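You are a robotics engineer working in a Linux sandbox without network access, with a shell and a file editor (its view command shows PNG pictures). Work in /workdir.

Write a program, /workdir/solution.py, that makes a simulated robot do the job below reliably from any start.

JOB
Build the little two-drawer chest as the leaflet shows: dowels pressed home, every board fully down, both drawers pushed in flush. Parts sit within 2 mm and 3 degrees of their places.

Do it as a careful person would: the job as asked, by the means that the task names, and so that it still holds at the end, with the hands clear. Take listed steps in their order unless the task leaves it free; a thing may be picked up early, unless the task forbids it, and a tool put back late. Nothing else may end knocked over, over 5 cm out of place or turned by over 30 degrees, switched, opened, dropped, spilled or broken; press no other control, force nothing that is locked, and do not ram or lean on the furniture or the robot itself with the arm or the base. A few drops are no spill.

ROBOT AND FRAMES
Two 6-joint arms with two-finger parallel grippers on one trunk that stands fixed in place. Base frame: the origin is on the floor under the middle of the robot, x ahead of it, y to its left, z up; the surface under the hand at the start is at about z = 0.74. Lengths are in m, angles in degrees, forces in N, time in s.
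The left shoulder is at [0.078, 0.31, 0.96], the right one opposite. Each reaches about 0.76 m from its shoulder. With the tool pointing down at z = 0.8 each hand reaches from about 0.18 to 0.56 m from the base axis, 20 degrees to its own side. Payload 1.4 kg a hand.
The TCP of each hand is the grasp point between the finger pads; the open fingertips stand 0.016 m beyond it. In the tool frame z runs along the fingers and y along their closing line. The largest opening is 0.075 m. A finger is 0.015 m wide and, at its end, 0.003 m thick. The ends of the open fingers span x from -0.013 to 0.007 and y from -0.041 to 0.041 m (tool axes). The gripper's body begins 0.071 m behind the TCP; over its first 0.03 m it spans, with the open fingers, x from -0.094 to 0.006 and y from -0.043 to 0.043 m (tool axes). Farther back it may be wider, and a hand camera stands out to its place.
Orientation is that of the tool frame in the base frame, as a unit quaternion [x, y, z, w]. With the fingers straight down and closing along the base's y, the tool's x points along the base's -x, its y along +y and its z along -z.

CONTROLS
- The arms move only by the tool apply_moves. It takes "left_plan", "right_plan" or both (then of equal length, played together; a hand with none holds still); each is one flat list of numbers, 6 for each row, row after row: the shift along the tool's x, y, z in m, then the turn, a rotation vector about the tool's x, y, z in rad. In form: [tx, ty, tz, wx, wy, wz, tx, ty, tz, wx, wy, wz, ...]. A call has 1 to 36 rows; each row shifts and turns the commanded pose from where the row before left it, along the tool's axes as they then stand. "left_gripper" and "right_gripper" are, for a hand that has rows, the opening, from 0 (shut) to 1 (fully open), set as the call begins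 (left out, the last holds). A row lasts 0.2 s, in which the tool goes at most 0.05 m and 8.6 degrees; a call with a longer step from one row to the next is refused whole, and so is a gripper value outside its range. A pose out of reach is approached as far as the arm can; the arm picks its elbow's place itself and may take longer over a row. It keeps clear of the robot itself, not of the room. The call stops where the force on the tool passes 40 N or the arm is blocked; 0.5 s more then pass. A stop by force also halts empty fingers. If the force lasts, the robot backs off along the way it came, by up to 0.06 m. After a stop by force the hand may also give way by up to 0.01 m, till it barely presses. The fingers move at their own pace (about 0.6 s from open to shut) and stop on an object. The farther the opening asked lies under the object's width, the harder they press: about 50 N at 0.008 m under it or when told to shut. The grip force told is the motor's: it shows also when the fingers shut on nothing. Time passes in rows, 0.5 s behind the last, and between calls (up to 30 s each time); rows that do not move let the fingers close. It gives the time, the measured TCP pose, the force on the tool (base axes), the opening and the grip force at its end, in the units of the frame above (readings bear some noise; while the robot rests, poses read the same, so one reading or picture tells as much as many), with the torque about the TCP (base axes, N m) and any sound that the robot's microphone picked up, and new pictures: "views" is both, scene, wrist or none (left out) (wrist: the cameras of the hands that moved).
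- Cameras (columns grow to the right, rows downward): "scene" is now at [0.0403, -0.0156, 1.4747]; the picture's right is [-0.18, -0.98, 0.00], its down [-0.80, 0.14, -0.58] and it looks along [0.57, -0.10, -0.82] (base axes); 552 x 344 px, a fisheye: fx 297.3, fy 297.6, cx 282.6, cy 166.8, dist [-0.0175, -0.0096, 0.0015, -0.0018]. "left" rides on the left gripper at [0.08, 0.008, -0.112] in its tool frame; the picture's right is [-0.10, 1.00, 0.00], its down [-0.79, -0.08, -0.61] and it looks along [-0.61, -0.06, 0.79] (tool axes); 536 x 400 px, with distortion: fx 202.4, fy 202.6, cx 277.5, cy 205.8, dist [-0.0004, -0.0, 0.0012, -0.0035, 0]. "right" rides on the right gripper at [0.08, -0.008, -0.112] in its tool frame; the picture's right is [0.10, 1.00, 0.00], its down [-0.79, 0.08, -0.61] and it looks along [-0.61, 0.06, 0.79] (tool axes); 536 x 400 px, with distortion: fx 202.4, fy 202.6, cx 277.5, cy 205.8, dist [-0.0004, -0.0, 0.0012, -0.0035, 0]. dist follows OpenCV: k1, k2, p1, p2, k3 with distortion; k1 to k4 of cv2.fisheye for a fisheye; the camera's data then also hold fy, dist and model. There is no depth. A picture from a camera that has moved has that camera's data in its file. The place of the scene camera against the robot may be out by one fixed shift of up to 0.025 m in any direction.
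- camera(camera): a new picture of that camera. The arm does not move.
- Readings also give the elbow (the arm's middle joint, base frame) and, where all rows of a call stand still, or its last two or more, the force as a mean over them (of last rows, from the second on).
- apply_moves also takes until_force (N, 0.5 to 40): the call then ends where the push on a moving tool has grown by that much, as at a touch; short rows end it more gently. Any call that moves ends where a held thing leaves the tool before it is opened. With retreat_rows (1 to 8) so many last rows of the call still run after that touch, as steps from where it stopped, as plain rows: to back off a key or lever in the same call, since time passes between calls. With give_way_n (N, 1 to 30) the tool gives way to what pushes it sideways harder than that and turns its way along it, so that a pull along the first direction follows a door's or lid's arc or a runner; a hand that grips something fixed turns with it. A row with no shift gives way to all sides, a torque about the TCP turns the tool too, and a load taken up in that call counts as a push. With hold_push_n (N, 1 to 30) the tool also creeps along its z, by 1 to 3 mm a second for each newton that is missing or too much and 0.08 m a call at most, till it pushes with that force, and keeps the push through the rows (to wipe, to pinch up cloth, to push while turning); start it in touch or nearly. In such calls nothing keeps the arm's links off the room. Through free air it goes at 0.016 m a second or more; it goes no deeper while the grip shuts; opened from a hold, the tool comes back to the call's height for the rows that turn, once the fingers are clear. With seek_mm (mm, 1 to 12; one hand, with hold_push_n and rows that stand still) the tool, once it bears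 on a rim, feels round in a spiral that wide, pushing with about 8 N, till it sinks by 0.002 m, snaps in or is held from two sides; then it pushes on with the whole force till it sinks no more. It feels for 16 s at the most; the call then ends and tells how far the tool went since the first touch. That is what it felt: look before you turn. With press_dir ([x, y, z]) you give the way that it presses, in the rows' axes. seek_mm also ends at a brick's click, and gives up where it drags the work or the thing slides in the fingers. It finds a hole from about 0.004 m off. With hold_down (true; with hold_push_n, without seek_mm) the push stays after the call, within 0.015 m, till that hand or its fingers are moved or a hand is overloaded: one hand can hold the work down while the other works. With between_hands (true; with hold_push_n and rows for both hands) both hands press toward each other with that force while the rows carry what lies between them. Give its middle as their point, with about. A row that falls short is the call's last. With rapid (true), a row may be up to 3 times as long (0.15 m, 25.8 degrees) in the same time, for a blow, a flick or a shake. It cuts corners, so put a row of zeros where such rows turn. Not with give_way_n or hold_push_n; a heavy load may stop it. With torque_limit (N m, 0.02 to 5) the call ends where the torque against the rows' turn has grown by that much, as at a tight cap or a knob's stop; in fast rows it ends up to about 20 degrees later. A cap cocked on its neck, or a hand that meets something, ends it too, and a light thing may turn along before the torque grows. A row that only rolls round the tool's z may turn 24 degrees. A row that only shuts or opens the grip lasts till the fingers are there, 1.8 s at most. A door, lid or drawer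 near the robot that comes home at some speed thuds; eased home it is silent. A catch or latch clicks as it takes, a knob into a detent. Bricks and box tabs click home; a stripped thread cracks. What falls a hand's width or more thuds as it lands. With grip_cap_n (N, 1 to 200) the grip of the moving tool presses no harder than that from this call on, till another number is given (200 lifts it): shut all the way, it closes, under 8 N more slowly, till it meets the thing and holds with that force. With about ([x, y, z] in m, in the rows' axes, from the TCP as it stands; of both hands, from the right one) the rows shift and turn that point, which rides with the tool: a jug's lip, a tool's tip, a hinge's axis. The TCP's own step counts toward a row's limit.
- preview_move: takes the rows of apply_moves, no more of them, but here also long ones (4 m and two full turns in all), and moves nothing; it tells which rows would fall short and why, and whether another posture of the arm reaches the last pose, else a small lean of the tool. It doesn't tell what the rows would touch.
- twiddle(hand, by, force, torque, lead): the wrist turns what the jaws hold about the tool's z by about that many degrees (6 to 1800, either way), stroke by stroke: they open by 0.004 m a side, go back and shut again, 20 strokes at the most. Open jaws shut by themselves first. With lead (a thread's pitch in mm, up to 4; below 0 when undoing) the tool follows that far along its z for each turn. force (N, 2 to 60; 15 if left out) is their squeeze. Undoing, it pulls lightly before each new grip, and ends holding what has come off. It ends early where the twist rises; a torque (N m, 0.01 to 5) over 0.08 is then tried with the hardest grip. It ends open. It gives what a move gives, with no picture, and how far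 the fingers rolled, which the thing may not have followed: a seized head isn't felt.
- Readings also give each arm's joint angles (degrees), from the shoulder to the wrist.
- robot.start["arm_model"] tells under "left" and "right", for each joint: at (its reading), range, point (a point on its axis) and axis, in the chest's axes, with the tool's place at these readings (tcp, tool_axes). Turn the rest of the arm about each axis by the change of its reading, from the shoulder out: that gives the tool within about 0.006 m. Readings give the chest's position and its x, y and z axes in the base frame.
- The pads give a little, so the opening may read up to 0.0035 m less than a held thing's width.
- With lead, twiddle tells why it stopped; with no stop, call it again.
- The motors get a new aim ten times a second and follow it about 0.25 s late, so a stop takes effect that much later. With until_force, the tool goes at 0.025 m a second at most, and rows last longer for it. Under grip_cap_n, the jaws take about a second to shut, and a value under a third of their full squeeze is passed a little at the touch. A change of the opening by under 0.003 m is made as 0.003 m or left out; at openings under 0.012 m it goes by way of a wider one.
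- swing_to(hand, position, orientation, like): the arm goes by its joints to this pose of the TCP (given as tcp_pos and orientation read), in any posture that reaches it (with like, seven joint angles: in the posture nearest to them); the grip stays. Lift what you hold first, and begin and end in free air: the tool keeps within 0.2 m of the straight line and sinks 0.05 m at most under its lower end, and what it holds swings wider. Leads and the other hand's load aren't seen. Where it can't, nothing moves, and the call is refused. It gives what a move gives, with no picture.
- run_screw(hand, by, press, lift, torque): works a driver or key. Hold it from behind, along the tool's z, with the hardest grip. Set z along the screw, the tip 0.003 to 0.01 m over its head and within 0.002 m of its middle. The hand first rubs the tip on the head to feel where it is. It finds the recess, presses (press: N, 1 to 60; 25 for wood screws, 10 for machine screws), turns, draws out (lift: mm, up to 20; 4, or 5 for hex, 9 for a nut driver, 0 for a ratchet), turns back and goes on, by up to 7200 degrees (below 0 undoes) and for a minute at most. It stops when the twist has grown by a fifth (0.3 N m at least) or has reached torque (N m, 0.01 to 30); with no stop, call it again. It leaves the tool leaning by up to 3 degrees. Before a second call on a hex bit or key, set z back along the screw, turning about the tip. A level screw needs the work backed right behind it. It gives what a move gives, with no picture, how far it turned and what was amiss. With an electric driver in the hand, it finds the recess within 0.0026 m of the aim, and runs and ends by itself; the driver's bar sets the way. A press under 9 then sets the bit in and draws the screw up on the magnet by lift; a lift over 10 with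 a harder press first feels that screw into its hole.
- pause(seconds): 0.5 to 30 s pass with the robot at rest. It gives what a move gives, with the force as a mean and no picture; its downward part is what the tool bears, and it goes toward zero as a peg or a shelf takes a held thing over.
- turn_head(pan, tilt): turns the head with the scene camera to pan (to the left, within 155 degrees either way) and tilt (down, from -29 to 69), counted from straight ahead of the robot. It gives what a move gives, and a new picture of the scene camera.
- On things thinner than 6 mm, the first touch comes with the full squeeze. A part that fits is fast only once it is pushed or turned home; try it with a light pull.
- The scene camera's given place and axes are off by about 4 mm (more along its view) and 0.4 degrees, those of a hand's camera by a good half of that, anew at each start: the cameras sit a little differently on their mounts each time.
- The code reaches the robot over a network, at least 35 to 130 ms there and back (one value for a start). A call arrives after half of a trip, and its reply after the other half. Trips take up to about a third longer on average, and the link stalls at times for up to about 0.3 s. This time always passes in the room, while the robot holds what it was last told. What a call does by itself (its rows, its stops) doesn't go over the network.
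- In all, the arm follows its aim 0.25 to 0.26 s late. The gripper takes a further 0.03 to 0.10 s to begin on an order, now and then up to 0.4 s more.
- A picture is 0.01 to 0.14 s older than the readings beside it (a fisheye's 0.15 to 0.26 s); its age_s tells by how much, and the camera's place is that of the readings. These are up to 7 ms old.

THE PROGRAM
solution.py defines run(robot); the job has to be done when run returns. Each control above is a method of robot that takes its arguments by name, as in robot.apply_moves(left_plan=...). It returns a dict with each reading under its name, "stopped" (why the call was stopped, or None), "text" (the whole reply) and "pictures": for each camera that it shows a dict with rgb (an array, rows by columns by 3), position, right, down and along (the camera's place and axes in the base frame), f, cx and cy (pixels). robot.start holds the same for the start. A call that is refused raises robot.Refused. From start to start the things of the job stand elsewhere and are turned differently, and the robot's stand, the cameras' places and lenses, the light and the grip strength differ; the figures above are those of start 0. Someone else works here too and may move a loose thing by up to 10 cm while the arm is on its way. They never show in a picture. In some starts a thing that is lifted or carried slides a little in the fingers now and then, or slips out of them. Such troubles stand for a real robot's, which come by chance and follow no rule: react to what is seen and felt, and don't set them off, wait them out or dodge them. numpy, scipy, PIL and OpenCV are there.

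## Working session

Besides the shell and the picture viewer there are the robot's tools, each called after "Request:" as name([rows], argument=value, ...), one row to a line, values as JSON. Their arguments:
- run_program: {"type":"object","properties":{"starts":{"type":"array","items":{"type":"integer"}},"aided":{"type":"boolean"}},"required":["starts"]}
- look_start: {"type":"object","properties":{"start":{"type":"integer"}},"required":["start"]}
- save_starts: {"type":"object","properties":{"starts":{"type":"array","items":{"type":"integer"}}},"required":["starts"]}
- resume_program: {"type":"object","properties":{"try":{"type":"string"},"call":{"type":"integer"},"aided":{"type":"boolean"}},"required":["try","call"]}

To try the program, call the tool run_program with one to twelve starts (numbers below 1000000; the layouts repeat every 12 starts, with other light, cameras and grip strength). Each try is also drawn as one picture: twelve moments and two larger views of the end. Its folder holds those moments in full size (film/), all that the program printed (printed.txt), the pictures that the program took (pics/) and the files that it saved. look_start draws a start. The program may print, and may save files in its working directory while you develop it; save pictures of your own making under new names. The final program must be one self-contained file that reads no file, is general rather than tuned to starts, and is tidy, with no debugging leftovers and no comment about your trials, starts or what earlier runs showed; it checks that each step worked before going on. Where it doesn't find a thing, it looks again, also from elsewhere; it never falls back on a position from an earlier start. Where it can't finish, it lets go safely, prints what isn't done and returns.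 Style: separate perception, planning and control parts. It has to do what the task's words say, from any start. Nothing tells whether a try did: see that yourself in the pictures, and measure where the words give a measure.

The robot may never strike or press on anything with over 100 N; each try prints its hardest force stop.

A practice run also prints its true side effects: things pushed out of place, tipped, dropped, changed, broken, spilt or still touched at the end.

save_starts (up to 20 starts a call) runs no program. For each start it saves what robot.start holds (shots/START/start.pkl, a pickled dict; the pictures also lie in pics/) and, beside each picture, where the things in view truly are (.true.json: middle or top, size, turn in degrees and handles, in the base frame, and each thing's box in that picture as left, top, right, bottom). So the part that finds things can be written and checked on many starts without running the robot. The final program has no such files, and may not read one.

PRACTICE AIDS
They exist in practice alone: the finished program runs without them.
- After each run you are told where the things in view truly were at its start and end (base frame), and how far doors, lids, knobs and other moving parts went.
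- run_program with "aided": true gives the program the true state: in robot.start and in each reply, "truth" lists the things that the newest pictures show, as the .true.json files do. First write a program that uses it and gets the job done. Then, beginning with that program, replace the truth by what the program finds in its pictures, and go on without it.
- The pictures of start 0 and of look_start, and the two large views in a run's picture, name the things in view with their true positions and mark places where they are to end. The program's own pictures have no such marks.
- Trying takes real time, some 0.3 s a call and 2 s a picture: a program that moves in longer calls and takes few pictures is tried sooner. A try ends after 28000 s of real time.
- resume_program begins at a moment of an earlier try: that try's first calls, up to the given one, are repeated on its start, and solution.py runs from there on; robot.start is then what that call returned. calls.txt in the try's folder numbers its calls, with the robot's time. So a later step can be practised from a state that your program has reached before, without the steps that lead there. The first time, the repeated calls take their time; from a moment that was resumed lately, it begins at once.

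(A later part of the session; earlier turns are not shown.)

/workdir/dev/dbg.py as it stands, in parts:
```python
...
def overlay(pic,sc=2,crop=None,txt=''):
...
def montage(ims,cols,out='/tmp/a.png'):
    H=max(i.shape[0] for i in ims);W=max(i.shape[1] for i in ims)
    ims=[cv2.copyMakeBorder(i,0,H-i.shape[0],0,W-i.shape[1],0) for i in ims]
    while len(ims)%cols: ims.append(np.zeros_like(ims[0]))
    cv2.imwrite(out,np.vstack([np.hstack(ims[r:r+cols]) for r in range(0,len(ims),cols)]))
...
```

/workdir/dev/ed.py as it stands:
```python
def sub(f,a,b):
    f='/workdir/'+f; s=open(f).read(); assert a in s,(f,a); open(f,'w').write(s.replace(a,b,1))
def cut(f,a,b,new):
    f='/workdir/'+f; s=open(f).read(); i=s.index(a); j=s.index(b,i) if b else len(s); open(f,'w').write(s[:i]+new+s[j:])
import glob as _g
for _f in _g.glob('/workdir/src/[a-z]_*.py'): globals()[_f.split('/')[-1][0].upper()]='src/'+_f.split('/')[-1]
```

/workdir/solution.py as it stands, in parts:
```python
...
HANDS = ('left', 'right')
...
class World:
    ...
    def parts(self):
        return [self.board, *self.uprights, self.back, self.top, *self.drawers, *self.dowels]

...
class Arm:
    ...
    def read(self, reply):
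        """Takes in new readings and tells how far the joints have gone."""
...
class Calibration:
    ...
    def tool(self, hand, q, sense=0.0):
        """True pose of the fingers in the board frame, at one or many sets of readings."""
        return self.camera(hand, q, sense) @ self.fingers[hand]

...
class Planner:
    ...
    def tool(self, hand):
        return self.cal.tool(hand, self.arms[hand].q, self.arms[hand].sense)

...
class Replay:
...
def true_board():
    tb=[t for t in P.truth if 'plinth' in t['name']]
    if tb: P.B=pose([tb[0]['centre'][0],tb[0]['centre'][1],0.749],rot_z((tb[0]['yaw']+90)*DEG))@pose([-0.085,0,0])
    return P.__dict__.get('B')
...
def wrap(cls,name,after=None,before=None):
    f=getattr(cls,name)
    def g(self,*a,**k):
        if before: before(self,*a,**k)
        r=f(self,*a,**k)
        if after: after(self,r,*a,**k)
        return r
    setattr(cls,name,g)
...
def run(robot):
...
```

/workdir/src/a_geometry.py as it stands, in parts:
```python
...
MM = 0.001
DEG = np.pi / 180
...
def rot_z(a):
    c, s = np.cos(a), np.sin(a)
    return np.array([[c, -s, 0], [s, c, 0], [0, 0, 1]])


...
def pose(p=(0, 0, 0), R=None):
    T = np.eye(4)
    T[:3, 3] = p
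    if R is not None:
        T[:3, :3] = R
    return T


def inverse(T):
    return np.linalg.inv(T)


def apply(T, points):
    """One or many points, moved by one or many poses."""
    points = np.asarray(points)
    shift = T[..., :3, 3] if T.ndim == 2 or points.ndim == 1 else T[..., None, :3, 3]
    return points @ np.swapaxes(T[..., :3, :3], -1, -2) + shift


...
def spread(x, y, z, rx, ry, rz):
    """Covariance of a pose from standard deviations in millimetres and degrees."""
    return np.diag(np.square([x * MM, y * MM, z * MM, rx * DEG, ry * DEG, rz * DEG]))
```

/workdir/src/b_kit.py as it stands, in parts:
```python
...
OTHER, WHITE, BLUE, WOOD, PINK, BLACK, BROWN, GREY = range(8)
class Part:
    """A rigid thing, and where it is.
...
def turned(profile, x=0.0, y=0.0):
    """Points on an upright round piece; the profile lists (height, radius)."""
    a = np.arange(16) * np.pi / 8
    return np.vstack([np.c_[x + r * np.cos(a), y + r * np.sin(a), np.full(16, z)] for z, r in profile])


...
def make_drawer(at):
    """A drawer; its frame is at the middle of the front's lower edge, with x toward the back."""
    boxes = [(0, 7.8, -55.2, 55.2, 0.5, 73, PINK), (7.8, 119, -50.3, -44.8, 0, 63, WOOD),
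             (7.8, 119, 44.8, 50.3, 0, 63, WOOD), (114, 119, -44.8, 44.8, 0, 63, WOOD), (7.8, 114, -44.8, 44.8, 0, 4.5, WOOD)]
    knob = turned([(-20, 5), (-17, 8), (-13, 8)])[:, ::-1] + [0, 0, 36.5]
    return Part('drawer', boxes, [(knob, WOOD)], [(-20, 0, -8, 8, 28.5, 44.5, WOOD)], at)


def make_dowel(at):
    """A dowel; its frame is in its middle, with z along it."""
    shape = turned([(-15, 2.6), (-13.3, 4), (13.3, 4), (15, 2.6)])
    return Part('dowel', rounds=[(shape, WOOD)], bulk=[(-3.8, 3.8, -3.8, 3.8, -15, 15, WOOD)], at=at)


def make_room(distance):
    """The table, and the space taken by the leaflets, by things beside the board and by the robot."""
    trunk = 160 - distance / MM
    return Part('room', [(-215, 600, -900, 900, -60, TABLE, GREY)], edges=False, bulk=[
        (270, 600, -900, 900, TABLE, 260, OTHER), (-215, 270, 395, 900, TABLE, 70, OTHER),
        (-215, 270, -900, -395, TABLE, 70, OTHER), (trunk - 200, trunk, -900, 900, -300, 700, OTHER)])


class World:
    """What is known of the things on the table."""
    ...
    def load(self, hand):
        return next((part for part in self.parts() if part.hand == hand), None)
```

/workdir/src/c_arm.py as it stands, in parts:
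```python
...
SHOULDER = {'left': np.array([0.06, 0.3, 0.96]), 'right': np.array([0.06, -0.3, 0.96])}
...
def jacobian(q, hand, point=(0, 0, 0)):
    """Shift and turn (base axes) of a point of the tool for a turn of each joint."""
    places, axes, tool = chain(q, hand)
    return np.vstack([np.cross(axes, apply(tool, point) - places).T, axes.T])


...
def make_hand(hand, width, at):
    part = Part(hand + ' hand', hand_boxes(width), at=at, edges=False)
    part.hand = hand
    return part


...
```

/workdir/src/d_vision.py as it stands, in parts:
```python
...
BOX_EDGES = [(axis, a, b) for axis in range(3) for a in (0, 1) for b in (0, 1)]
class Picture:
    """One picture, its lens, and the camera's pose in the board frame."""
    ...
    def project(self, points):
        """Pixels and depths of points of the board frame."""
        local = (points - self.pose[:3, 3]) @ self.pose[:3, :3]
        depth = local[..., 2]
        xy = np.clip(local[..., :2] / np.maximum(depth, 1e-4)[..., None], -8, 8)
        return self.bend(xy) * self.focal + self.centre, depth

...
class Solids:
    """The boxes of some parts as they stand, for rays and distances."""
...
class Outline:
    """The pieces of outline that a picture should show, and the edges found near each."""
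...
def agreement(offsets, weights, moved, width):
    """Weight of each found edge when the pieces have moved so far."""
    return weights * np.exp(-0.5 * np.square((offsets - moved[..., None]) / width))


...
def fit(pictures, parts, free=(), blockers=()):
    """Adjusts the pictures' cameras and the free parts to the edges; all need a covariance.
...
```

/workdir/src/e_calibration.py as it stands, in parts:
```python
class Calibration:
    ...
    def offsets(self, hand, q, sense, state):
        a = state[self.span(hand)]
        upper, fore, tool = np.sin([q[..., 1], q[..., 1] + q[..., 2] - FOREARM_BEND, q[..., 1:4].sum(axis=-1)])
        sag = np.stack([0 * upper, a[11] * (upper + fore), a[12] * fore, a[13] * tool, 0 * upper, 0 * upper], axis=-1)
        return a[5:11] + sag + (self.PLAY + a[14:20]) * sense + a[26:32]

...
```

View /tmp/a.png

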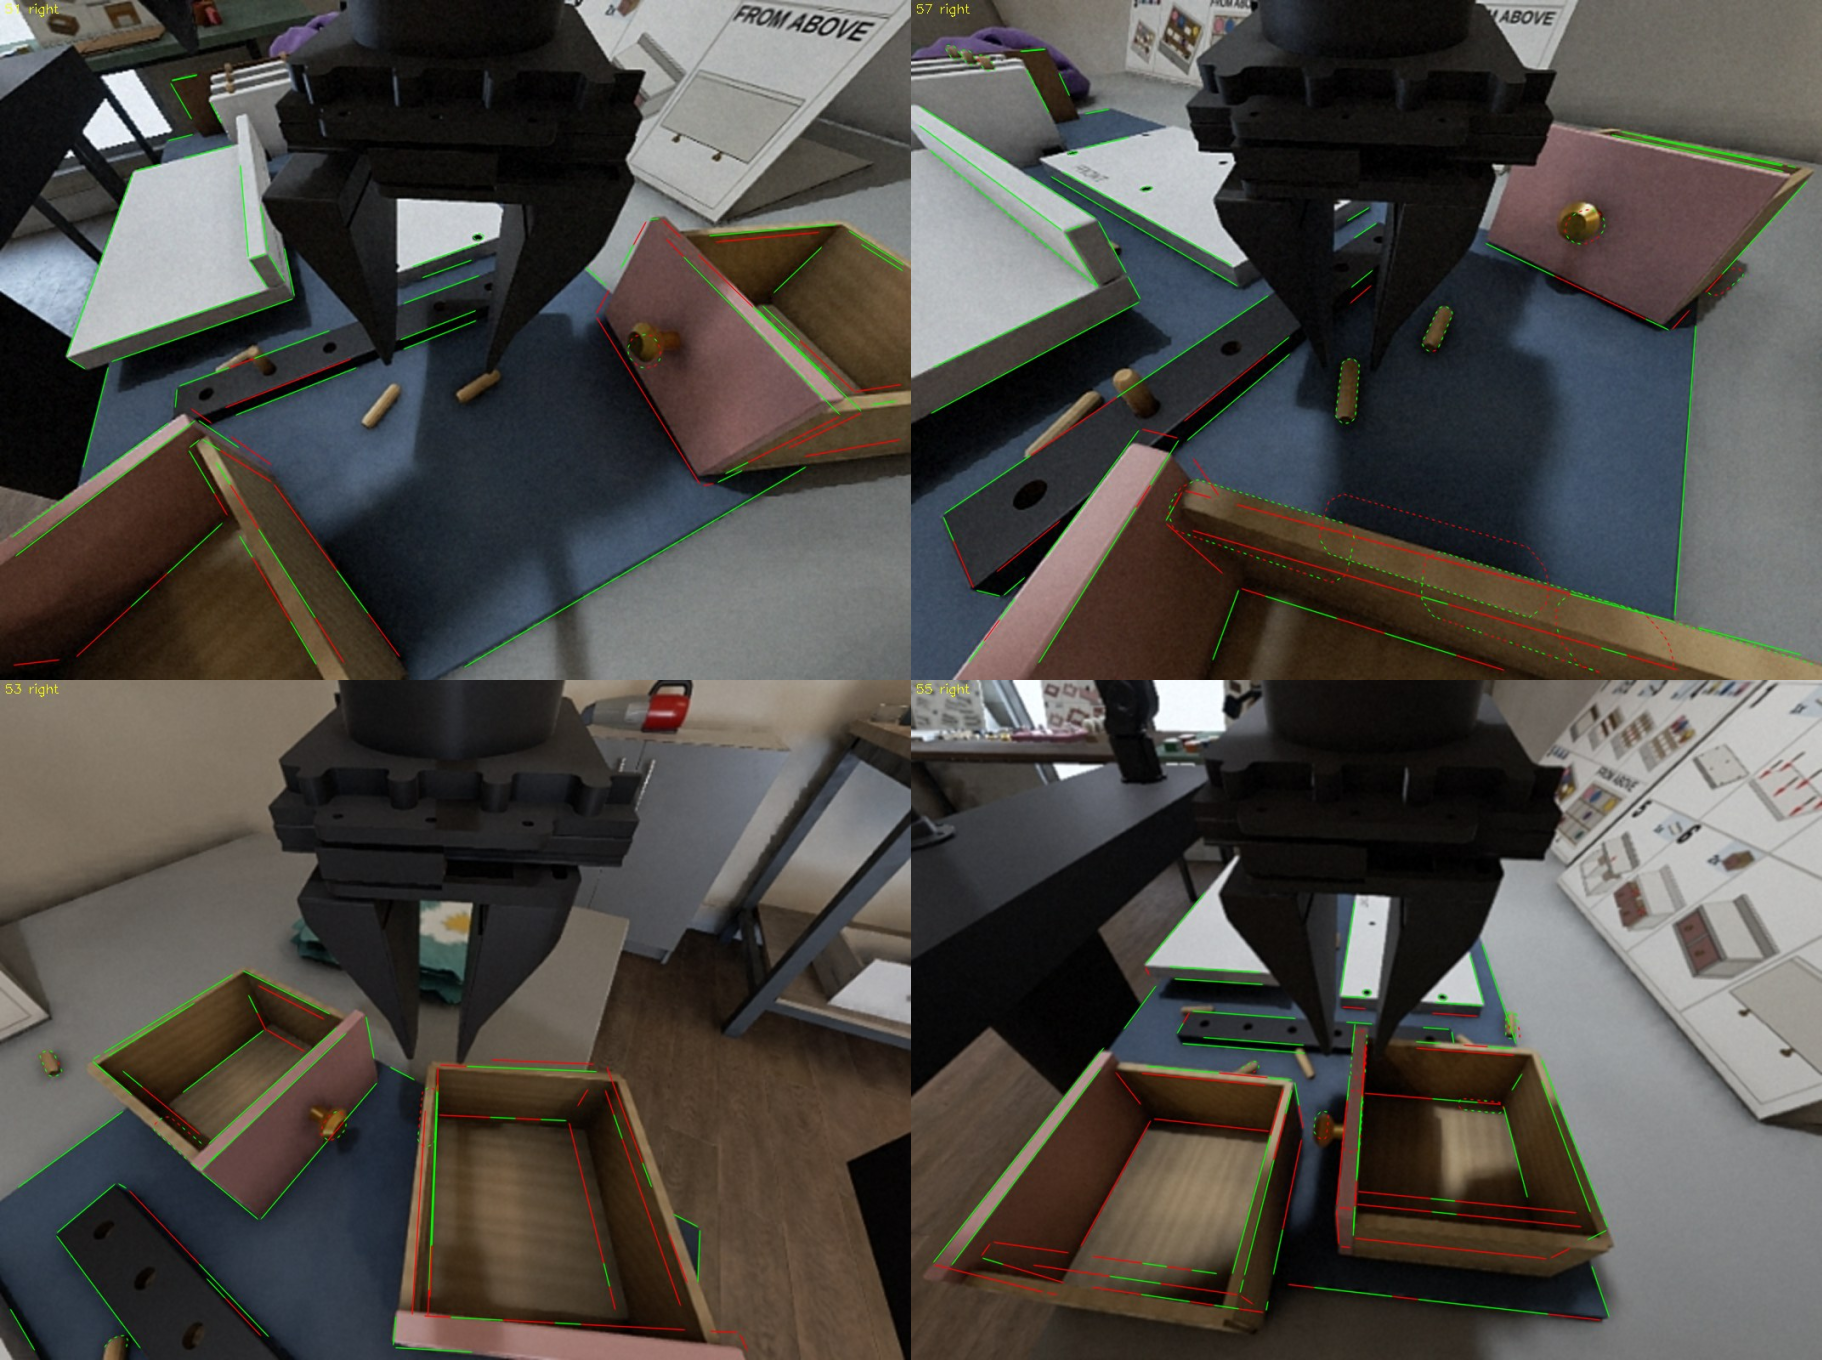

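```bash
cd /workdir; python3 - <<'E'
import json,glob
f=sorted(glob.glob('shots/*/pics/*scene*.true.json'))[0]
for t in json.load(open(f)): 
    if 'shirt' not in t['name']: print(t)
E
cat dev/geo.py; cat dev/t26.py; cat dev/env.py
```

```text
def measure(pics,parts,blockers_of,fixed,iters=3,shape_prior=2.0,show=True,skip=()):
    """adjust box faces and round offsets to many pictures"""
    keys=[]
    for pi,p in enumerate(parts):
        if p.name in skip: continue
        for b in range(len(p.boxes)):
            for ax in range(3):
                for e in (0,1): keys.append((pi,'b',b,ax,e))
        for r in range(len(p.rounds)):
            for ax in range(3): keys.append((pi,'r',r,ax,0))
    nk=len(keys)+2
    for it in range(iters):
        H=np.zeros((nk,nk)); g=np.zeros(nk); res=[]
        for pic in pics:
            pic.cov=spread(2,2,2,.7,.7,.7); fit([pic],parts,blockers=blockers_of(pic))
            o=Outline(pic,parts,Solids(parts+blockers_of(pic)),4)
            if len(o.owner)<10: continue
            sup=agreement(o.offsets,o.weights,np.zeros(len(o.owner)),2.0 if it<2 else 0.9); ch=sup.argmax(1); rows=np.arange(len(ch))
            w=sup[rows,ch]/(sup.sum(1)+0.12)/o.noise**2; d=o.offsets[rows,ch]; res.append(d[w>2])
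            Jc=-o.jacobian(pic.pose); Jg=np.zeros((len(d),nk))
            loc={pi:apply(inverse(p.pose),o.points) for pi,p in enumerate(parts)}
            for k,(pi,kind,b,ax,e) in enumerate(keys):
                p=parts[pi]; x=loc[pi]
                if kind=='b':
                    lo,hi,_=p.boxes[b]; m=np.all((x>lo-1e-6)&(x<hi+1e-6),1)&(abs(x[:,ax]-(lo,hi)[e][ax])<1e-6)&(o.noise!=0.5)
                else:
                    pts=p.rounds[b][0]; m=np.all((x>pts.min(0)-1e-5)&(x<pts.max(0)+1e-5),1)&(o.noise==0.5)
                Jg[:,k]=(m&(o.owner==pi))*(o.slope@p.pose[:3,ax])*MM
            mid=o.pixels.mean(1); br=pic.sample(np.stack([mid+o.normal*(d[:,None]-1.5),mid+o.normal*(d[:,None]+1.5)],1)).mean(2)
            Jg[:,-2]=(br[:,0]-br[:,1])/(br.sum(1)+10); Jg[:,-1]=(o.noise==0.5)*(o.sides[:,0]==BLACK)
            A=Jc.T@(Jc*w[:,None])+np.linalg.inv(spread(5,5,5,2,2,2)); C=Jc.T@(Jg*w[:,None]); K=np.linalg.solve(A,C)
            H+=Jg.T@(Jg*w[:,None])-C.T@K; g+=Jg.T@(w*d)-K.T@(Jc.T@(w*d))
        P=np.array([1e6 if (parts[k[0]].name,)+k[1:] in fixed else 1/shape_prior**2 for k in keys]+[1,1])
        cov=np.linalg.inv(H+np.diag(P)); x=cov@g; sd=np.sqrt(np.diag(cov))
        for k,(pi,kind,b,ax,e) in enumerate(keys):
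            if kind=='b': parts[pi].boxes[b][e][ax]+=x[k]*MM
            else: parts[pi].rounds[b][0][:,ax]+=x[k]*MM
        print('iter',it,'rms',np.concatenate(res).std().round(3),'bias',x[-2:].round(2))
    S={k:s for k,s in zip(keys,sd)}
    for pi,p in enumerate(parts):
        if p.name in skip: continue
        for b,(lo,hi,c) in enumerate(p.boxes): print(p.name,'box',' '.join('%.1f%s'%((lo,hi)[e][ax]*1e3,'?' if S[pi,'b',b,ax,e]>0.3 else '') for ax in range(3) for e in(0,1)))
        if p.rounds: print(p.name,'rounds',[tuple(float(v) for v in np.r_[pts.mean(0)[:2]*1e3,pts[:,2].max()*1e3].round(1)) for pts,c in p.rounds])
exec(open('dev/t20.py').read().replace("World(B[0,3])","World(); w.room=make_room(B[0,3])").replace('turn=-0.07','turn=0'))
w,cal,pl=setup(1); sp=Space(pl.things())
for dep in (0.008,0.006):
  for op in (0.02,0.026):
    for x in (-79,-75):
      g=wall_grips((x-1, BACK_Y, 16), (x+1, BACK_Y, 16), dep, op, tilts=(10,15,20,25,30,35,40))
      print(dep,op,x,(sp.leeway(g.tools[:7],op)*1e3).round(1))
d=make_dowel(np.eye(4)); d.grip=axial_grip(12*DEG,SHALLOW); hands = Space([make_hand('left', 0.016, np.eye(4))])
offsets = spun(d.grip @ FLIP) @ inverse(axial_grip(12*DEG, DEEP)); print(((hands.solids.distance(hands.cloud(offsets, 0.018)) - 5 * hands.margin).min(axis=1)*1e3).round(1))
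rng=np.random.default_rng(0); draws = rng.uniform([0.3, -0.15, 0.86, -130, -10, -110], [0.55, 0.15, 1.1, 10, 110, 110], (20000, 6))
tools = inverse(cal.board()) @ np.array([pose(d[:3], tool_axes(d[3] * DEG, d[4] * DEG, d[5] * DEG)) for d in draws])
room=np.minimum(joint_room(cal.joints('left',tools))[:,None],joint_room(cal.joints('right',tools[:,None]@offsets)))
print((room>0).sum(),(room>8*DEG).sum())
for f in np.argsort(-room,axis=None)[:12]:
    i,j=np.unravel_index(f,room.shape); print(draws[i].round(2),j,(cal.joints('left',tools[i])/DEG).round(),(cal.joints('right',tools[i]@offsets[j])/DEG).round(),sp.clearance(np.array([tools[i],tools[i]@offsets[j]]),0.02,0.1).round(3))
import glob as _g
for _f in sorted(_g.glob('/workdir/src/[a-z]_*.py'))+['/workdir/dev/dbg.py']: exec(compile(open(_f).read(),_f,'exec'))Traceback (most recent call last):
  File "<stdin>", line 4, in <module>
TypeError: string indices must be integers, not 'str'
```

```bash
cd /workdir; python3 - <<'E'
import json,glob
f=sorted(glob.glob('shots/*/pics/*scene*.true.json'))[0]
j=json.load(open(f)); j=j if isinstance(j,list) else [v for v in j.values() if isinstance(v,list)][0]
for t in j: 
    if 'shirt' not in t['name']: print(str(t)[:330])
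E
cat > dev/replay.py <<'E'
# usage: python3 dev/replay.py run [hookfile] : repeats a run from its log with its own solution.py; keeps the pictures in /tmp/pics_run.pkl
import sys,os,pickle
RUN=sys.argv[1]; SRC=os.environ.get('SRC') or f'/workdir/runs/{RUN}/solution.py'
exec(compile(open(SRC if os.path.exists(SRC) else '/workdir/solution.py').read(),'solution.py','exec'))
os.chdir('/workdir'); R=Replay(RUN); R.Refused=type('Refused',(Exception,),{}); os.makedirs('/tmp/rp',exist_ok=True)
_w=with_rgb
def with_rgb(run,i,r):
    r=dict(r); r['pictures']={c:dict(p,rgb=cv2.imread('/workdir/'+p['file'])[...,::-1]) for c,p in r.get('pictures',{}).items()}; return r
os.chdir('/tmp/rp'); os.system('rm -f log.txt'); SHOTS=[]
def grab(rig,r,*h):
    for p in r[0]: SHOTS.append(dict(n=P.n,hand=p.hand,pose=p.pose,data=R.L[R.i][2]['pictures'][p.hand],parts=[(q.name,q.pose,q.hand) for q in rig.world.parts()],hands=[(k,rig.arms[k].width,rig.tool(k)) for k in HANDS],room=rig.world.room.pose,truth=R.L[R.i][2].get('truth'),board=true_board(),fingers=rig.cal.fingers[p.hand]))
wrap(Rig,'look',grab); keep=lambda *a:None
if len(sys.argv)>2: exec(open('/workdir/'+sys.argv[2]).read())
run(R); pickle.dump(SHOTS,open(f'/tmp/pics_{RUN}.pkl','wb'))
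E
ls runs/023_start34; for s in 34 42 27; do python3 dev/replay.py 023_start$s | tail -1; done
```

```text
{'name': 'chest plinth', 'centre': [0.62, 0.015, 0.757], 'size': [0.27, 0.135, 0.017], 'yaw': -90.0, 'tilt': 0, 'foot_top_z': [0.749, 0.766], 'box': [195, 134, 284, 183]}
{'name': 'chest side', 'centre': [0.535, 0.294, 0.791], 'size': [0.015, 0.135, 0.084], 'yaw': -90.0, 'tilt': 0, 'foot_top_z': [0.749, 0.833], 'box': [138, 162, 157, 215]}
{'name': 'chest partition', 'centre': [0.528, 0.2, 0.791], 'size': [0.015, 0.122, 0.084], 'yaw': -90.0, 'tilt': 0, 'foot_top_z': [0.749, 0.833], 'box': [169, 160, 184, 210]}
{'name': 'chest side', 'centre': [0.535, 0.247, 0.791], 'size': [0.015, 0.135, 0.084], 'yaw': -90.0, 'tilt': 0, 'foot_top_z': [0.749, 0.833], 'box': [154, 159, 170, 212]}
{'name': 'hardboard back', 'centre': [0.535, 0.337, 0.786], 'size': [0.249, 0.003, 0.074], 'yaw': 0.0, 'tilt': 0, 'foot_top_z': [0.749, 0.823], 'box': [124, 151, 146, 233]}
{'name': 'chest top', 'centre': [0.435, 0.015, 0.794], 'size': [0.27, 0.135, 0.041], 'yaw': -90.0, 'tilt': 0, 'foot_top_z': [0.774, 0.815], 'box': [190, 171, 297, 238]}
{'name': 'trinket drawer', 'centre': [0.451, -0.265, 0.785], 'size': [0.111, 0.139, 0.073], 'yaw': -90.0, 'tilt': 0, 'foot_top_z': [0.749, 0.822], 'box': [315, 159, 368, 209]}
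{'name': 'trinket drawer', 'centre': [0.623, -0.265, 0.785], 'size': [0.111, 0.139, 0.073], 'yaw': -90.0, 'tilt': 0, 'foot_top_z': [0.749, 0.822], 'box': [304, 114, 340, 160]}
{'name': 'fluted dowel', 'centre': [0.51, -0.143, 0.753], 'size': [0.008, 0.008, 0.03], 'yaw': 88.0, 'tilt': 90, 'foot_top_z': [0.749, 0.757]}
{'name': 'fluted dowel', 'centre': [0.46, -0.189, 0.753], 'size': [0.008, 0.008, 0.03], 'yaw': 73.0, 'tilt': 90, 'foot_top_z': [0.749, 0.757]}
{'name': 'fluted dowel', 'centre': [0.709, -0.187, 0.753], 'size': [0.008, 0.008, 0.03], 'yaw': 15.0, 'tilt': 90, 'foot_top_z': [0.749, 0.757]}
{'name': 'fluted dowel', 'centre': [0.67, -0.186, 0.753], 'size': [0.008, 0.008, 0.03], 'yaw': -4.0, 'tilt': 90, 'foot_top_z': [0.749, 0.757]}
{'name': 'fluted dowel', 'centre': [0.737, -0.126, 0.744], 'size': [0.008, 0.008, 0.03], 'yaw': 5.0, 'tilt': 90, 'foot_top_z': [0.74, 0.748]}
{'name': 'fluted dowel', 'centre': [0.534, -0.136, 0.753], 'size': [0.008, 0.008, 0.03], 'yaw': 57.0, 'tilt': 90, 'foot_top_z': [0.749, 0.757]}
{'name': 'blue work board', 'centre': [0.535, 0.015, 0.757], 'size': [0.7, 0.36, 0.034], 'yaw': -90.0, 'tilt': 0, 'foot_top_z': [0.74, 0.774], 'box': [125, 128, 372, 258]}
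calls.txt
film
film.png
found.ck
log.pkl
log.txt
ov
pics
printed.txt
solution.py
calls 89 t 182.6 cpu 15
calls 59 t 135.2 cpu 13
calls 64 t 144.1 cpu 13
```

```bash
cd /workdir; cat > dev/t27.py <<'E'
exec(open('dev/env.py').read())
from scipy.optimize import minimize
def picture(s):
    p=Picture(dict(s['data'],rgb=cv2.imread(s['data']['file'])[...,::-1]),s['hand']); p.pose=s['pose']; return p
def wire(im,p,T,boxes,sc,col=(0,255,0)):
    for b in boxes:
        lo,hi=np.array(b[0:6:2])*MM,np.array(b[1:6:2])*MM
        for ax,a,c in BOX_EDGES:
            i,j=(ax+1)%3,(ax+2)%3; l=np.array([lo,hi]); l[:,i]=(lo,hi)[a][i]; l[:,j]=(lo,hi)[c][j]
            px,d=p.project(apply(T,np.linspace(l[0],l[1],12)))
            if d.min()>0.02: cv2.polylines(im,[(((px+.5)*sc-.5)*16).astype(np.int32)],False,col,1,cv2.LINE_AA,4)
def true_drawers(s):
    out=[]
    for t in s['truth'] or []:
        if 'drawer' in t['name']: out.append(inverse(s['board'])@pose([*t['centre'][:2],0.749],rot_z((t['yaw']+90)*DEG))@pose([-0.0495,0,0]))
    return out
if __name__=='__main__':
    ims=[]
    for run,n in (('023_start27',55),('023_start27',62),('023_start42',53),('023_start34',57)):
        s=[s for s in pickle.load(open(f'/tmp/pics_{run}.pkl','rb')) if s['n']==n][0]; p=picture(s)
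        im=cv2.resize(np.clip((p.rgb/255)**0.7*255,0,255).astype(np.uint8)[...,::-1],None,fx=2,fy=2,interpolation=cv2.INTER_CUBIC)
        for T in true_drawers(s): wire(im,p,T,[(0,8,-55.5,55.5,0,73),(8,119,-55,55,0,63)],2)
        ims.append(im[::-1,::-1][240:,:])
    montage(ims,2)
E
python3 dev/t27.py
```

```text
(no output)
```

View /tmp/a.png

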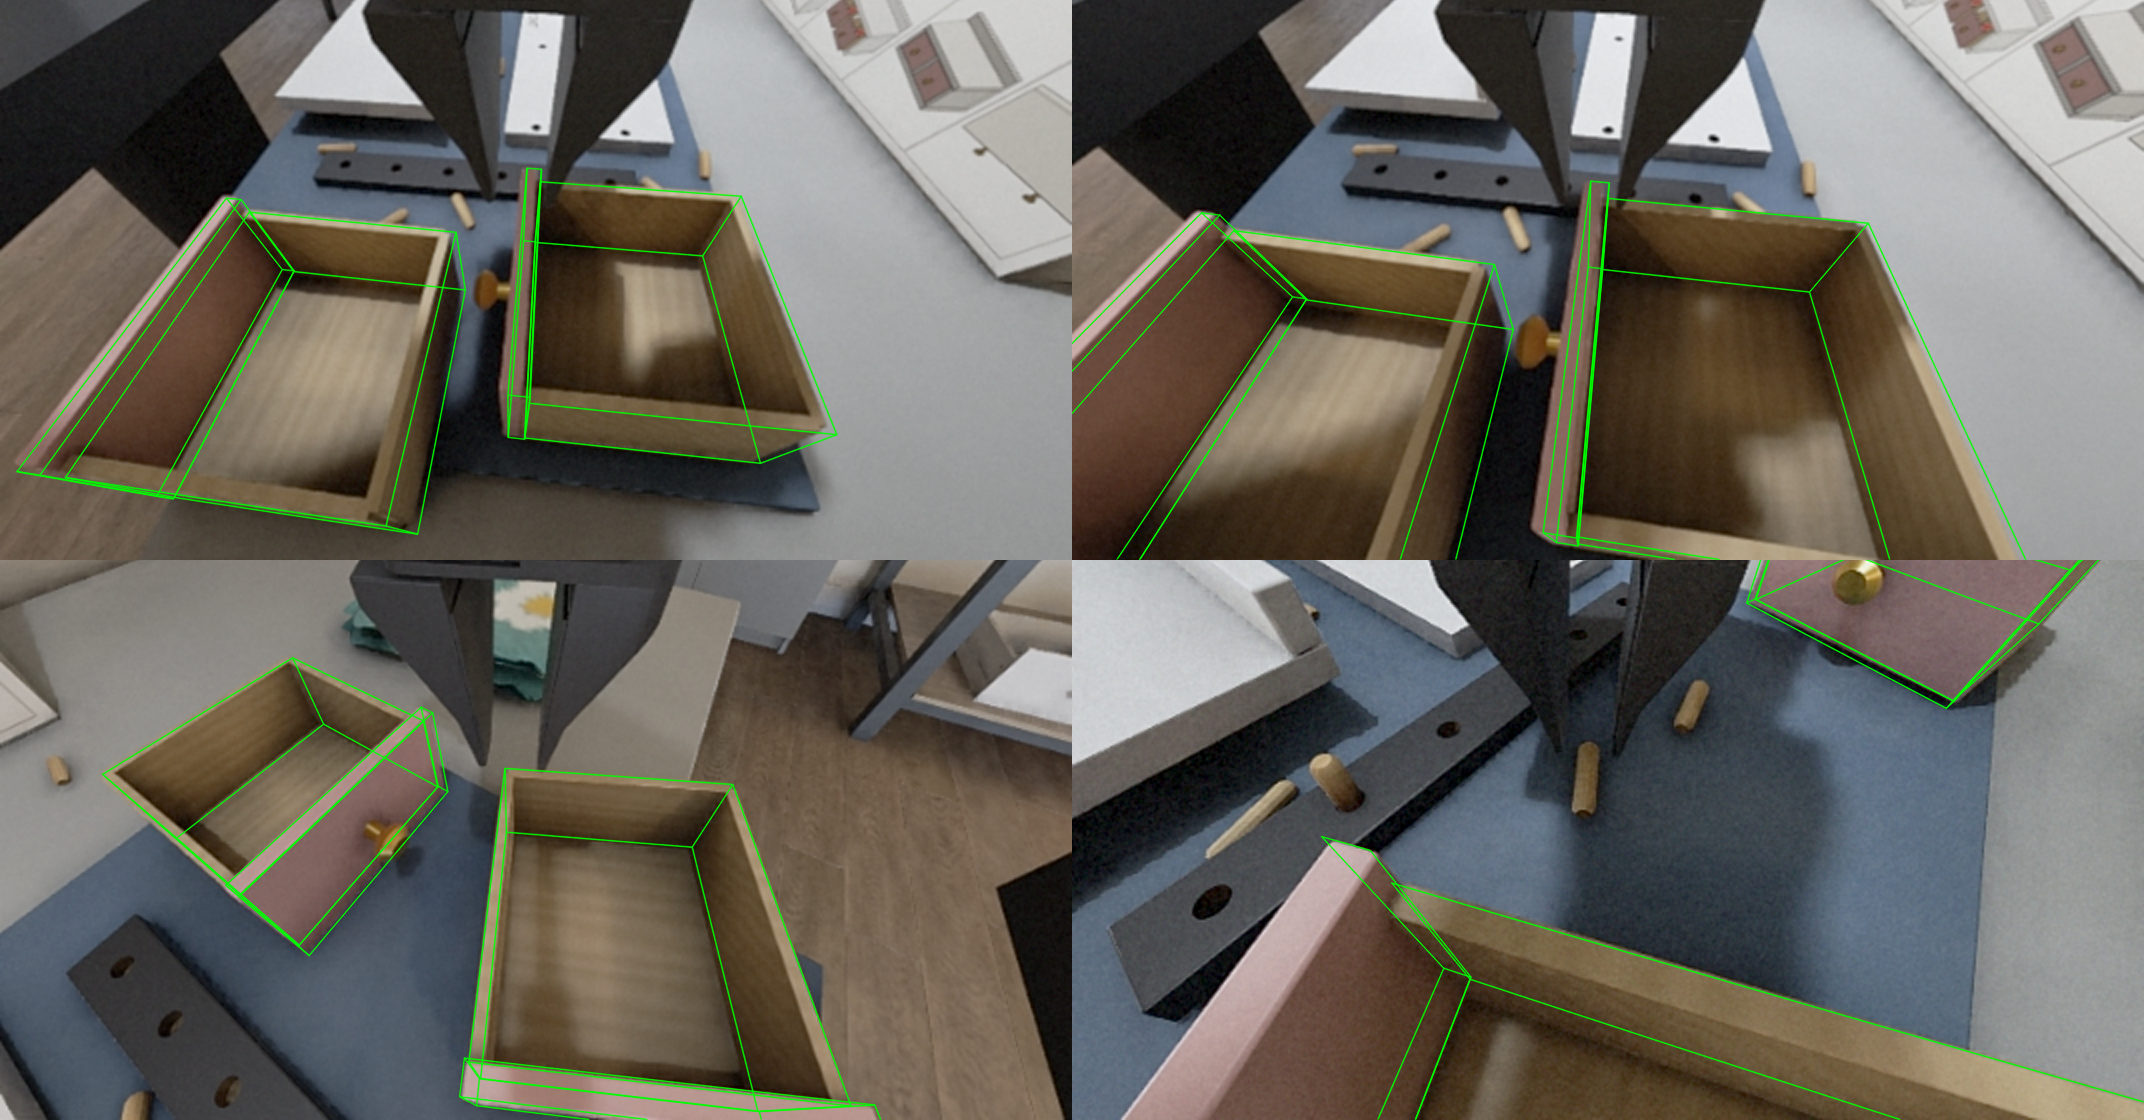

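```bash
cd /workdir; python3 - <<'E'
exec(open('dev/ed.py').read())
cut(B,"    boxes = [(0, 7.8, -55.2","    knob =","""    boxes = [(0, 7.8, -55.2, 55.2, 0.5, 73, PINK), (7.8, 119, -55.2, -49.4, 0, 63, WOOD),
             (7.8, 119, 49.4, 55.2, 0, 63, WOOD), (113, 119, -49.4, 49.4, 0, 63, WOOD), (7.8, 113, -49.4, 49.4, 0, 4.5, WOOD)]
""")
E
cat > dev/t28.py <<'E'
__name__='x'; exec(open('dev/t27.py').read())
# joint fit of the drawer's shape
D0=make_drawer(np.eye(4)); keys=[(b,ax,e) for b in range(5) for ax in range(3) for e in (0,1)]+[('k',0,0),('k',2,0)]
jobs=[]
for run in ('023_start27','023_start42','023_start34'):
    for s in pickle.load(open(f'/tmp/pics_{run}.pkl','rb')):
        if s['hand']=='right' and s['n']>50 and s['truth'] and not any(q[2] for q in s['parts']): jobs.append((s,picture(s)))
print(len(jobs))
for it in range(4):
    nk=len(keys); H=np.zeros((nk,nk)); g=np.zeros(nk); ims=[]
    for s,p in jobs:
        w=World(); ds=[make_drawer(T) for T in true_drawers(s)]
        for d in ds: d.boxes=D0.boxes; d.rounds=D0.rounds; d.cov=spread(1,1,.3,.3,.3,.7)
        room=make_room(.5); room.pose=s['room']; bl=[room]+[make_hand(*h) for h in s['hands']]
        p.pose=s['pose']; p.cov=spread(1,1,1,.3,.3,.3); parts=w.parts()+ds; fit([p],parts,ds,bl)
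        o=Outline(p,parts,Solids(parts+bl,False),5)
        sup=agreement(o.offsets,o.weights,np.zeros(len(o.owner)),2.5 if it<2 else 1.0); ch=sup.argmax(1); rows=np.arange(len(ch))
        wt=sup[rows,ch]/(sup.sum(1)+0.12)/o.noise**2; d=o.offsets[rows,ch]
        Jc=np.hstack([-o.jacobian(p.pose)]+[o.jacobian(q.pose)*(o.owner==parts.index(q))[:,None] for q in ds]); Jg=np.zeros((len(d),nk))
        for q in ds:
            x=apply(inverse(q.pose),o.points); own=o.owner==parts.index(q)
            for k,(b,ax,e) in enumerate(keys):
                if b=='k': m=o.noise==0.5
                else: lo,hi,_=q.boxes[b]; m=np.all((x>lo-1e-6)&(x<hi+1e-6),1)&(abs(x[:,ax]-(lo,hi)[e][ax])<1e-6)&(o.noise!=0.5)
                Jg[:,k]+=(m&own)*(o.slope@q.pose[:3,ax])*MM
        pr=np.concatenate([np.diag(spread(1,1,1,.3,.3,.3))]+[np.diag(spread(.6,.6,.2,.2,.2,.4))]*len(ds))
        A=Jc.T@(Jc*wt[:,None])+np.diag(1/pr); C=Jc.T@(Jg*wt[:,None]); K=np.linalg.solve(A,C)
        H+=Jg.T@(Jg*wt[:,None])-C.T@K; g+=Jg.T@(wt*d)-K.T@(Jc.T@(wt*d)); ims.append(overlay(p,2)[200:])
    cov=np.linalg.inv(H+np.eye(nk)/1.5**2); x=cov@g; sd=dict(zip(keys,np.sqrt(np.diag(cov))))
    for k,(b,ax,e) in enumerate(keys):
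        if b=='k': D0.rounds[0][0][:,ax]+=x[k]*MM
        else: D0.boxes[b][e][ax]+=x[k]*MM
for b,(lo,hi,c) in enumerate(D0.boxes): print(' '.join('%.1f%s'%((lo,hi)[e][ax]*1e3,'?' if sd[b,ax,e]>0.3 else '') for ax in range(3) for e in(0,1)))
print(D0.rounds[0][0].min(0),D0.rounds[0][0].max(0))
s,p=[j for j in jobs if j[0]['n']==62][0]; im=np.clip((p.rgb/255)**0.6*255,0,255).astype(np.uint8)[::-1,::-1,::-1]
s,p=[j for j in jobs if j[0]['n']==55][0]; im2=np.clip((p.rgb/255)**0.6*255,0,255).astype(np.uint8)[::-1,::-1,::-1]
montage([cv2.resize(im[200:400,130:290],None,fx=4,fy=4,interpolation=cv2.INTER_CUBIC),cv2.resize(im2[195:395,130:430],None,fx=4,fy=4,interpolation=cv2.INTER_CUBIC)],2)
E
python3 dev/t28.py
```

```text
11
0.0 7.7 -54.5 55.6 0.6 72.8
7.7 117.5 -54.3 -49.5 -2.8? 63.1
7.5 115.9 50.9 55.8 1.0? 62.4
113.5 118.4 -49.3? 50.5 0.5? 62.9
7.7 113.6 -49.9 50.6 1.5? 4.3
[-0.0201 -0.008   0.0311] [-0.0131  0.008   0.0471]
```

View /tmp/a.png

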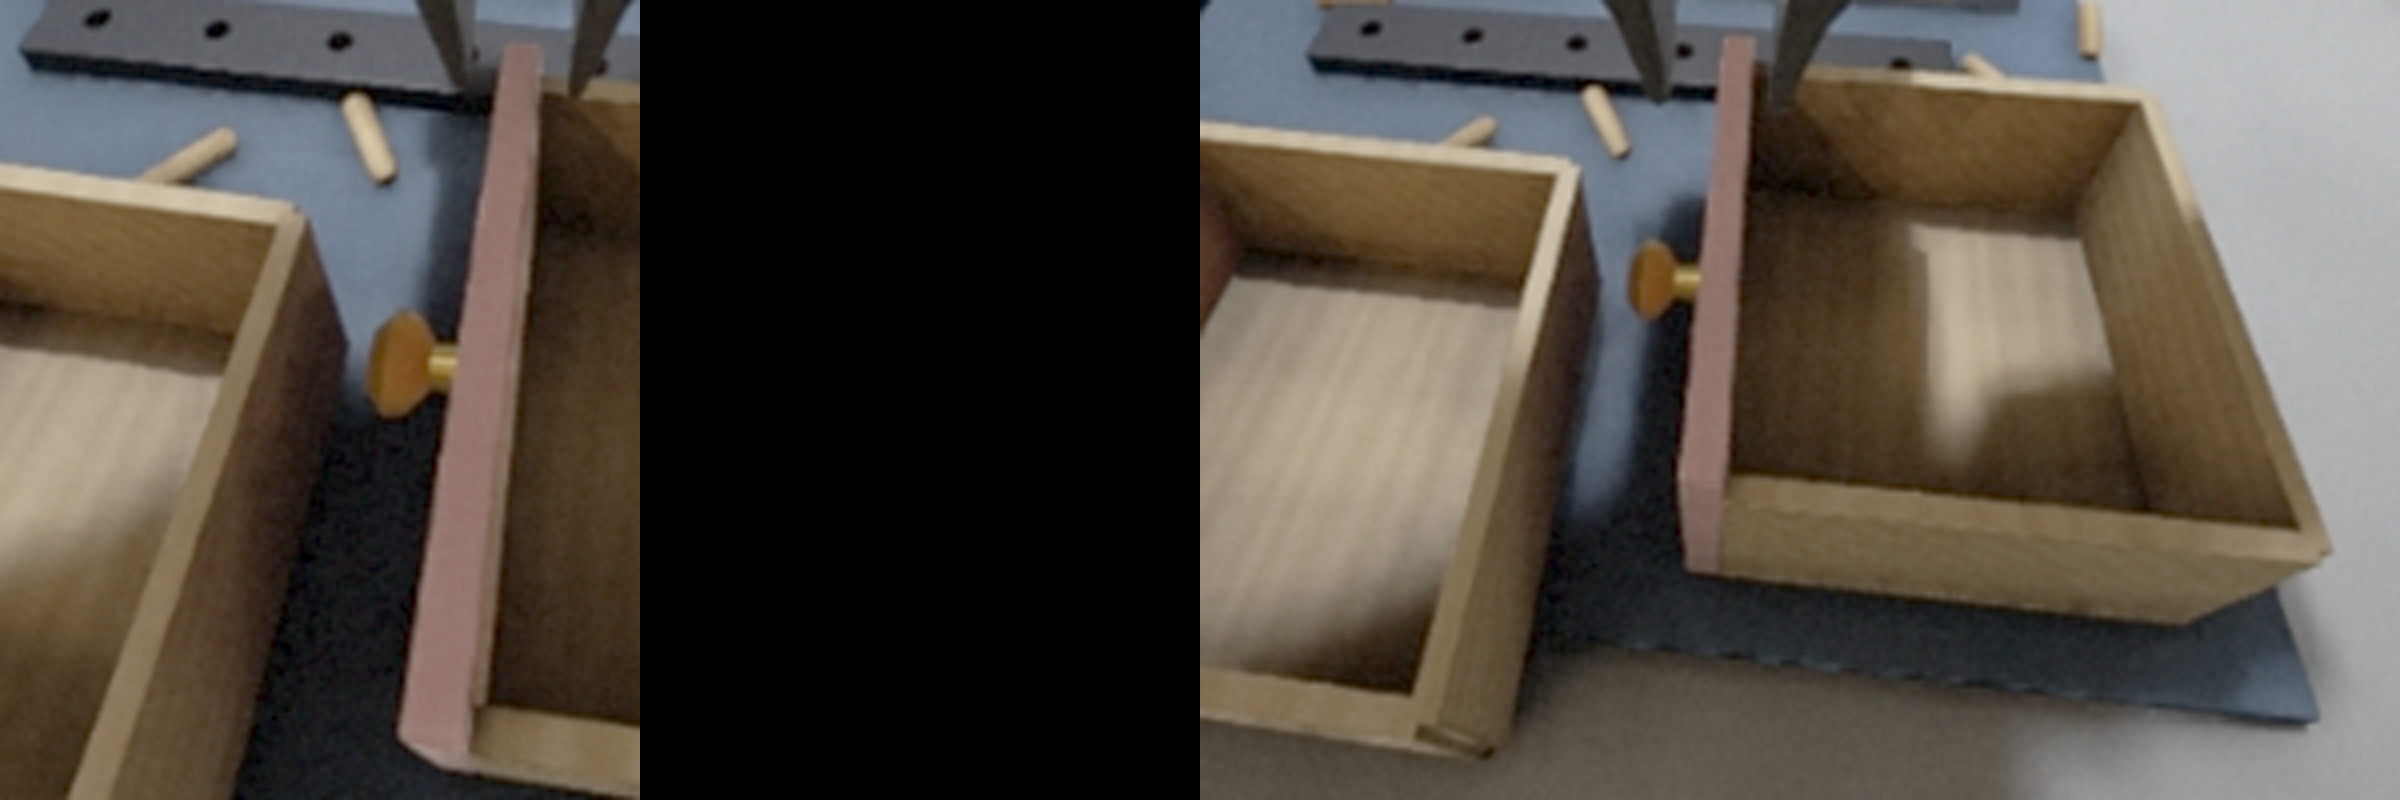

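```bash
cd /workdir; python3 - <<'E'
exec(open('dev/ed.py').read())
cut(B,"    boxes = [(0, 7.8, -55.2","def make_dowel","""    boxes = [(0, 7.8, -55.1, 55.1, 0.5, 72.8, PINK), (7.8, 116.5, -55.1, -50.2, 0, 62.8, WOOD), (7.8, 116.5, 50.2, 55.1, 0, 62.8, WOOD),
             (113.7, 118.7, -52.5, 52.5, 0, 62.8, WOOD), (7.8, 113.7, -50.2, 50.2, 0, 4.2, WOOD)]
    knob = turned([(-20, 5), (-16, 8.5), (-12, 4.5)])[:, ::-1] + [0, 0, 39]
    return Part('drawer', boxes, [(knob, WOOD)], [(-20, 0, -8.5, 8.5, 30.5, 47.5, WOOD)], at)


""")
E
cat dev/t20.py; cat > dev/t29.py <<'E'
exec(open('dev/env.py').read())
LAY=pickle.load(open('/tmp/lay.pkl','rb'))
for st in range(12):
    B,T,A,seats=LAY[st]; print(st,B[:2,3].round(3),end=' | ')
    for t in T:
        if 'dowel' in t['name']:
            c=np.array(t['centre']); l=apply(inverse(B),c)
            if t['foot_top_z'][0]<0.747 or l[0]>0.17:
                v=c[:2]-SHOULDER['right'][:2]; print(c[:2].round(3),'r=%.3f'%np.linalg.norm(v),'rl=%.3f'%np.linalg.norm(c[:2]-SHOULDER['left'][:2]),'skew',round((t['yaw']+90-np.arctan2(v[1],v[0])/DEG+90)%180-90),'loc',(l*1e3).round(),end='; ')
    print()
E
python3 dev/t29.py
```

```text
exec(open('dev/env.py').read())
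def layout(st):
    L=pickle.load(open(f'runs/010_start{st}/log.pkl','rb')); B=truth_board(L); T={}
    for e in L:
        for t in e[2].get('truth',[]):
            if 'drawer' in t['name'] or 'dowel' in t['name']: T[tuple(np.round(t['centre'],2))]=t
    r=L[0][2]; arms={h:Arm(h,r) for h in HANDS}
    seats={h:inverse(forward(arms[h].q,h))@Picture(r['pictures'][h]).given for h in HANDS}
    return B,list(T.values()),arms,seats
if not os.path.exists('/tmp/lay.pkl'):
    out=[]
    for st in range(12):
        B,T,arms,seats=layout(st); out.append((B,T,{h:a.__dict__ for h,a in arms.items()},seats))
    pickle.dump(out,open('/tmp/lay.pkl','wb'))
LAY=pickle.load(open('/tmp/lay.pkl','rb'))
def setup(st,target=0.40,turn=-0.07):
    B,T,A,seats=LAY[st]; arms={}
    for h in HANDS:
        arms[h]=Arm.__new__(Arm); arms[h].__dict__.update(A[h]); sg=1 if h=='left' else -1
        arms[h].q=backward(pose([0.28,sg*0.53,0.97],tool_axes(sg*20*DEG,15*DEG)),h)
    w=World(B[0,3]); cal=Calibration(seats); pull=min(B[0,3]-target,0.145)
    B2=pose(B[:3,3]-[pull,0,0],rot_z(heading(B)+turn*pull/MM*DEG)); cal.set_board(B2,0,0); w.room.pose=inverse(B2)@B
    for t in T:
        if 'drawer' in t['name']: w.drawers.append(make_drawer(inverse(B)@pose([*t['centre'][:2],0.749],rot_z((t['yaw']+90)*DEG))@pose([-0.0495,0,0])))
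        else:
            P=pose(t['centre'],rot_z((t['yaw']+90)*DEG)@rot_y(np.pi/2*(t['tilt']>45))); table=t['foot_top_z'][0]<0.747
            if table: P[2,3]=0.744
            elif t['tilt']>45: P[2,3]=0.753
            w.dowels.append(make_dowel(inverse(B2 if table else B)@P))
    return w,cal,Planner(w,cal,arms)
0 [0.535 0.015] | [ 0.709 -0.187] r=0.659 rl=0.811 skew -85 loc [ 174. -202.    4.]; [ 0.737 -0.126] r=0.699 rl=0.800 skew 81 loc [ 202. -141.   -5.]; 
1 [0.5 0.1] | [0.698 0.02 ] r=0.714 rl=0.697 skew 18 loc [198. -80.  -5.]; 
2 [0.5 0.2] | [0.692 0.024] r=0.710 rl=0.690 skew 54 loc [ 192. -176.   -5.]; 
3 [0.515 0.041] | [ 0.691 -0.105] r=0.660 rl=0.750 skew 60 loc [ 176. -146.    4.]; 
4 [0.499 0.197] | [0.702 0.056] r=0.734 rl=0.687 skew 75 loc [ 201. -144.   -5.]; [ 0.682 -0.052] r=0.670 rl=0.715 skew -32 loc [ 179. -252.    4.]; 
5 [0.512 0.156] | [0.688 0.011] r=0.701 rl=0.691 skew 35 loc [ 178. -142.    4.]; 
6 [ 0.503 -0.045] | [ 0.682 -0.267] r=0.623 rl=0.842 skew 54 loc [ 187. -216.    1.]; 
7 [0.486 0.167] | [0.678 0.117] r=0.746 rl=0.645 skew 70 loc [191. -53.  -5.]; 
8 [ 0.515 -0.011] | 
9 [0.5 0.1] | [ 0.697 -0.151] r=0.654 rl=0.780 skew -58 loc [ 197. -251.   -5.]; 
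10 [ 0.5  -0.05] | [ 0.707 -0.133] r=0.668 rl=0.779 skew 55 loc [207. -83.  -5.]; 
11 [ 0.55 -0.05] | [ 0.743 -0.127] r=0.705 rl=0.805 skew 78 loc [193. -77.  -5.]; 
```

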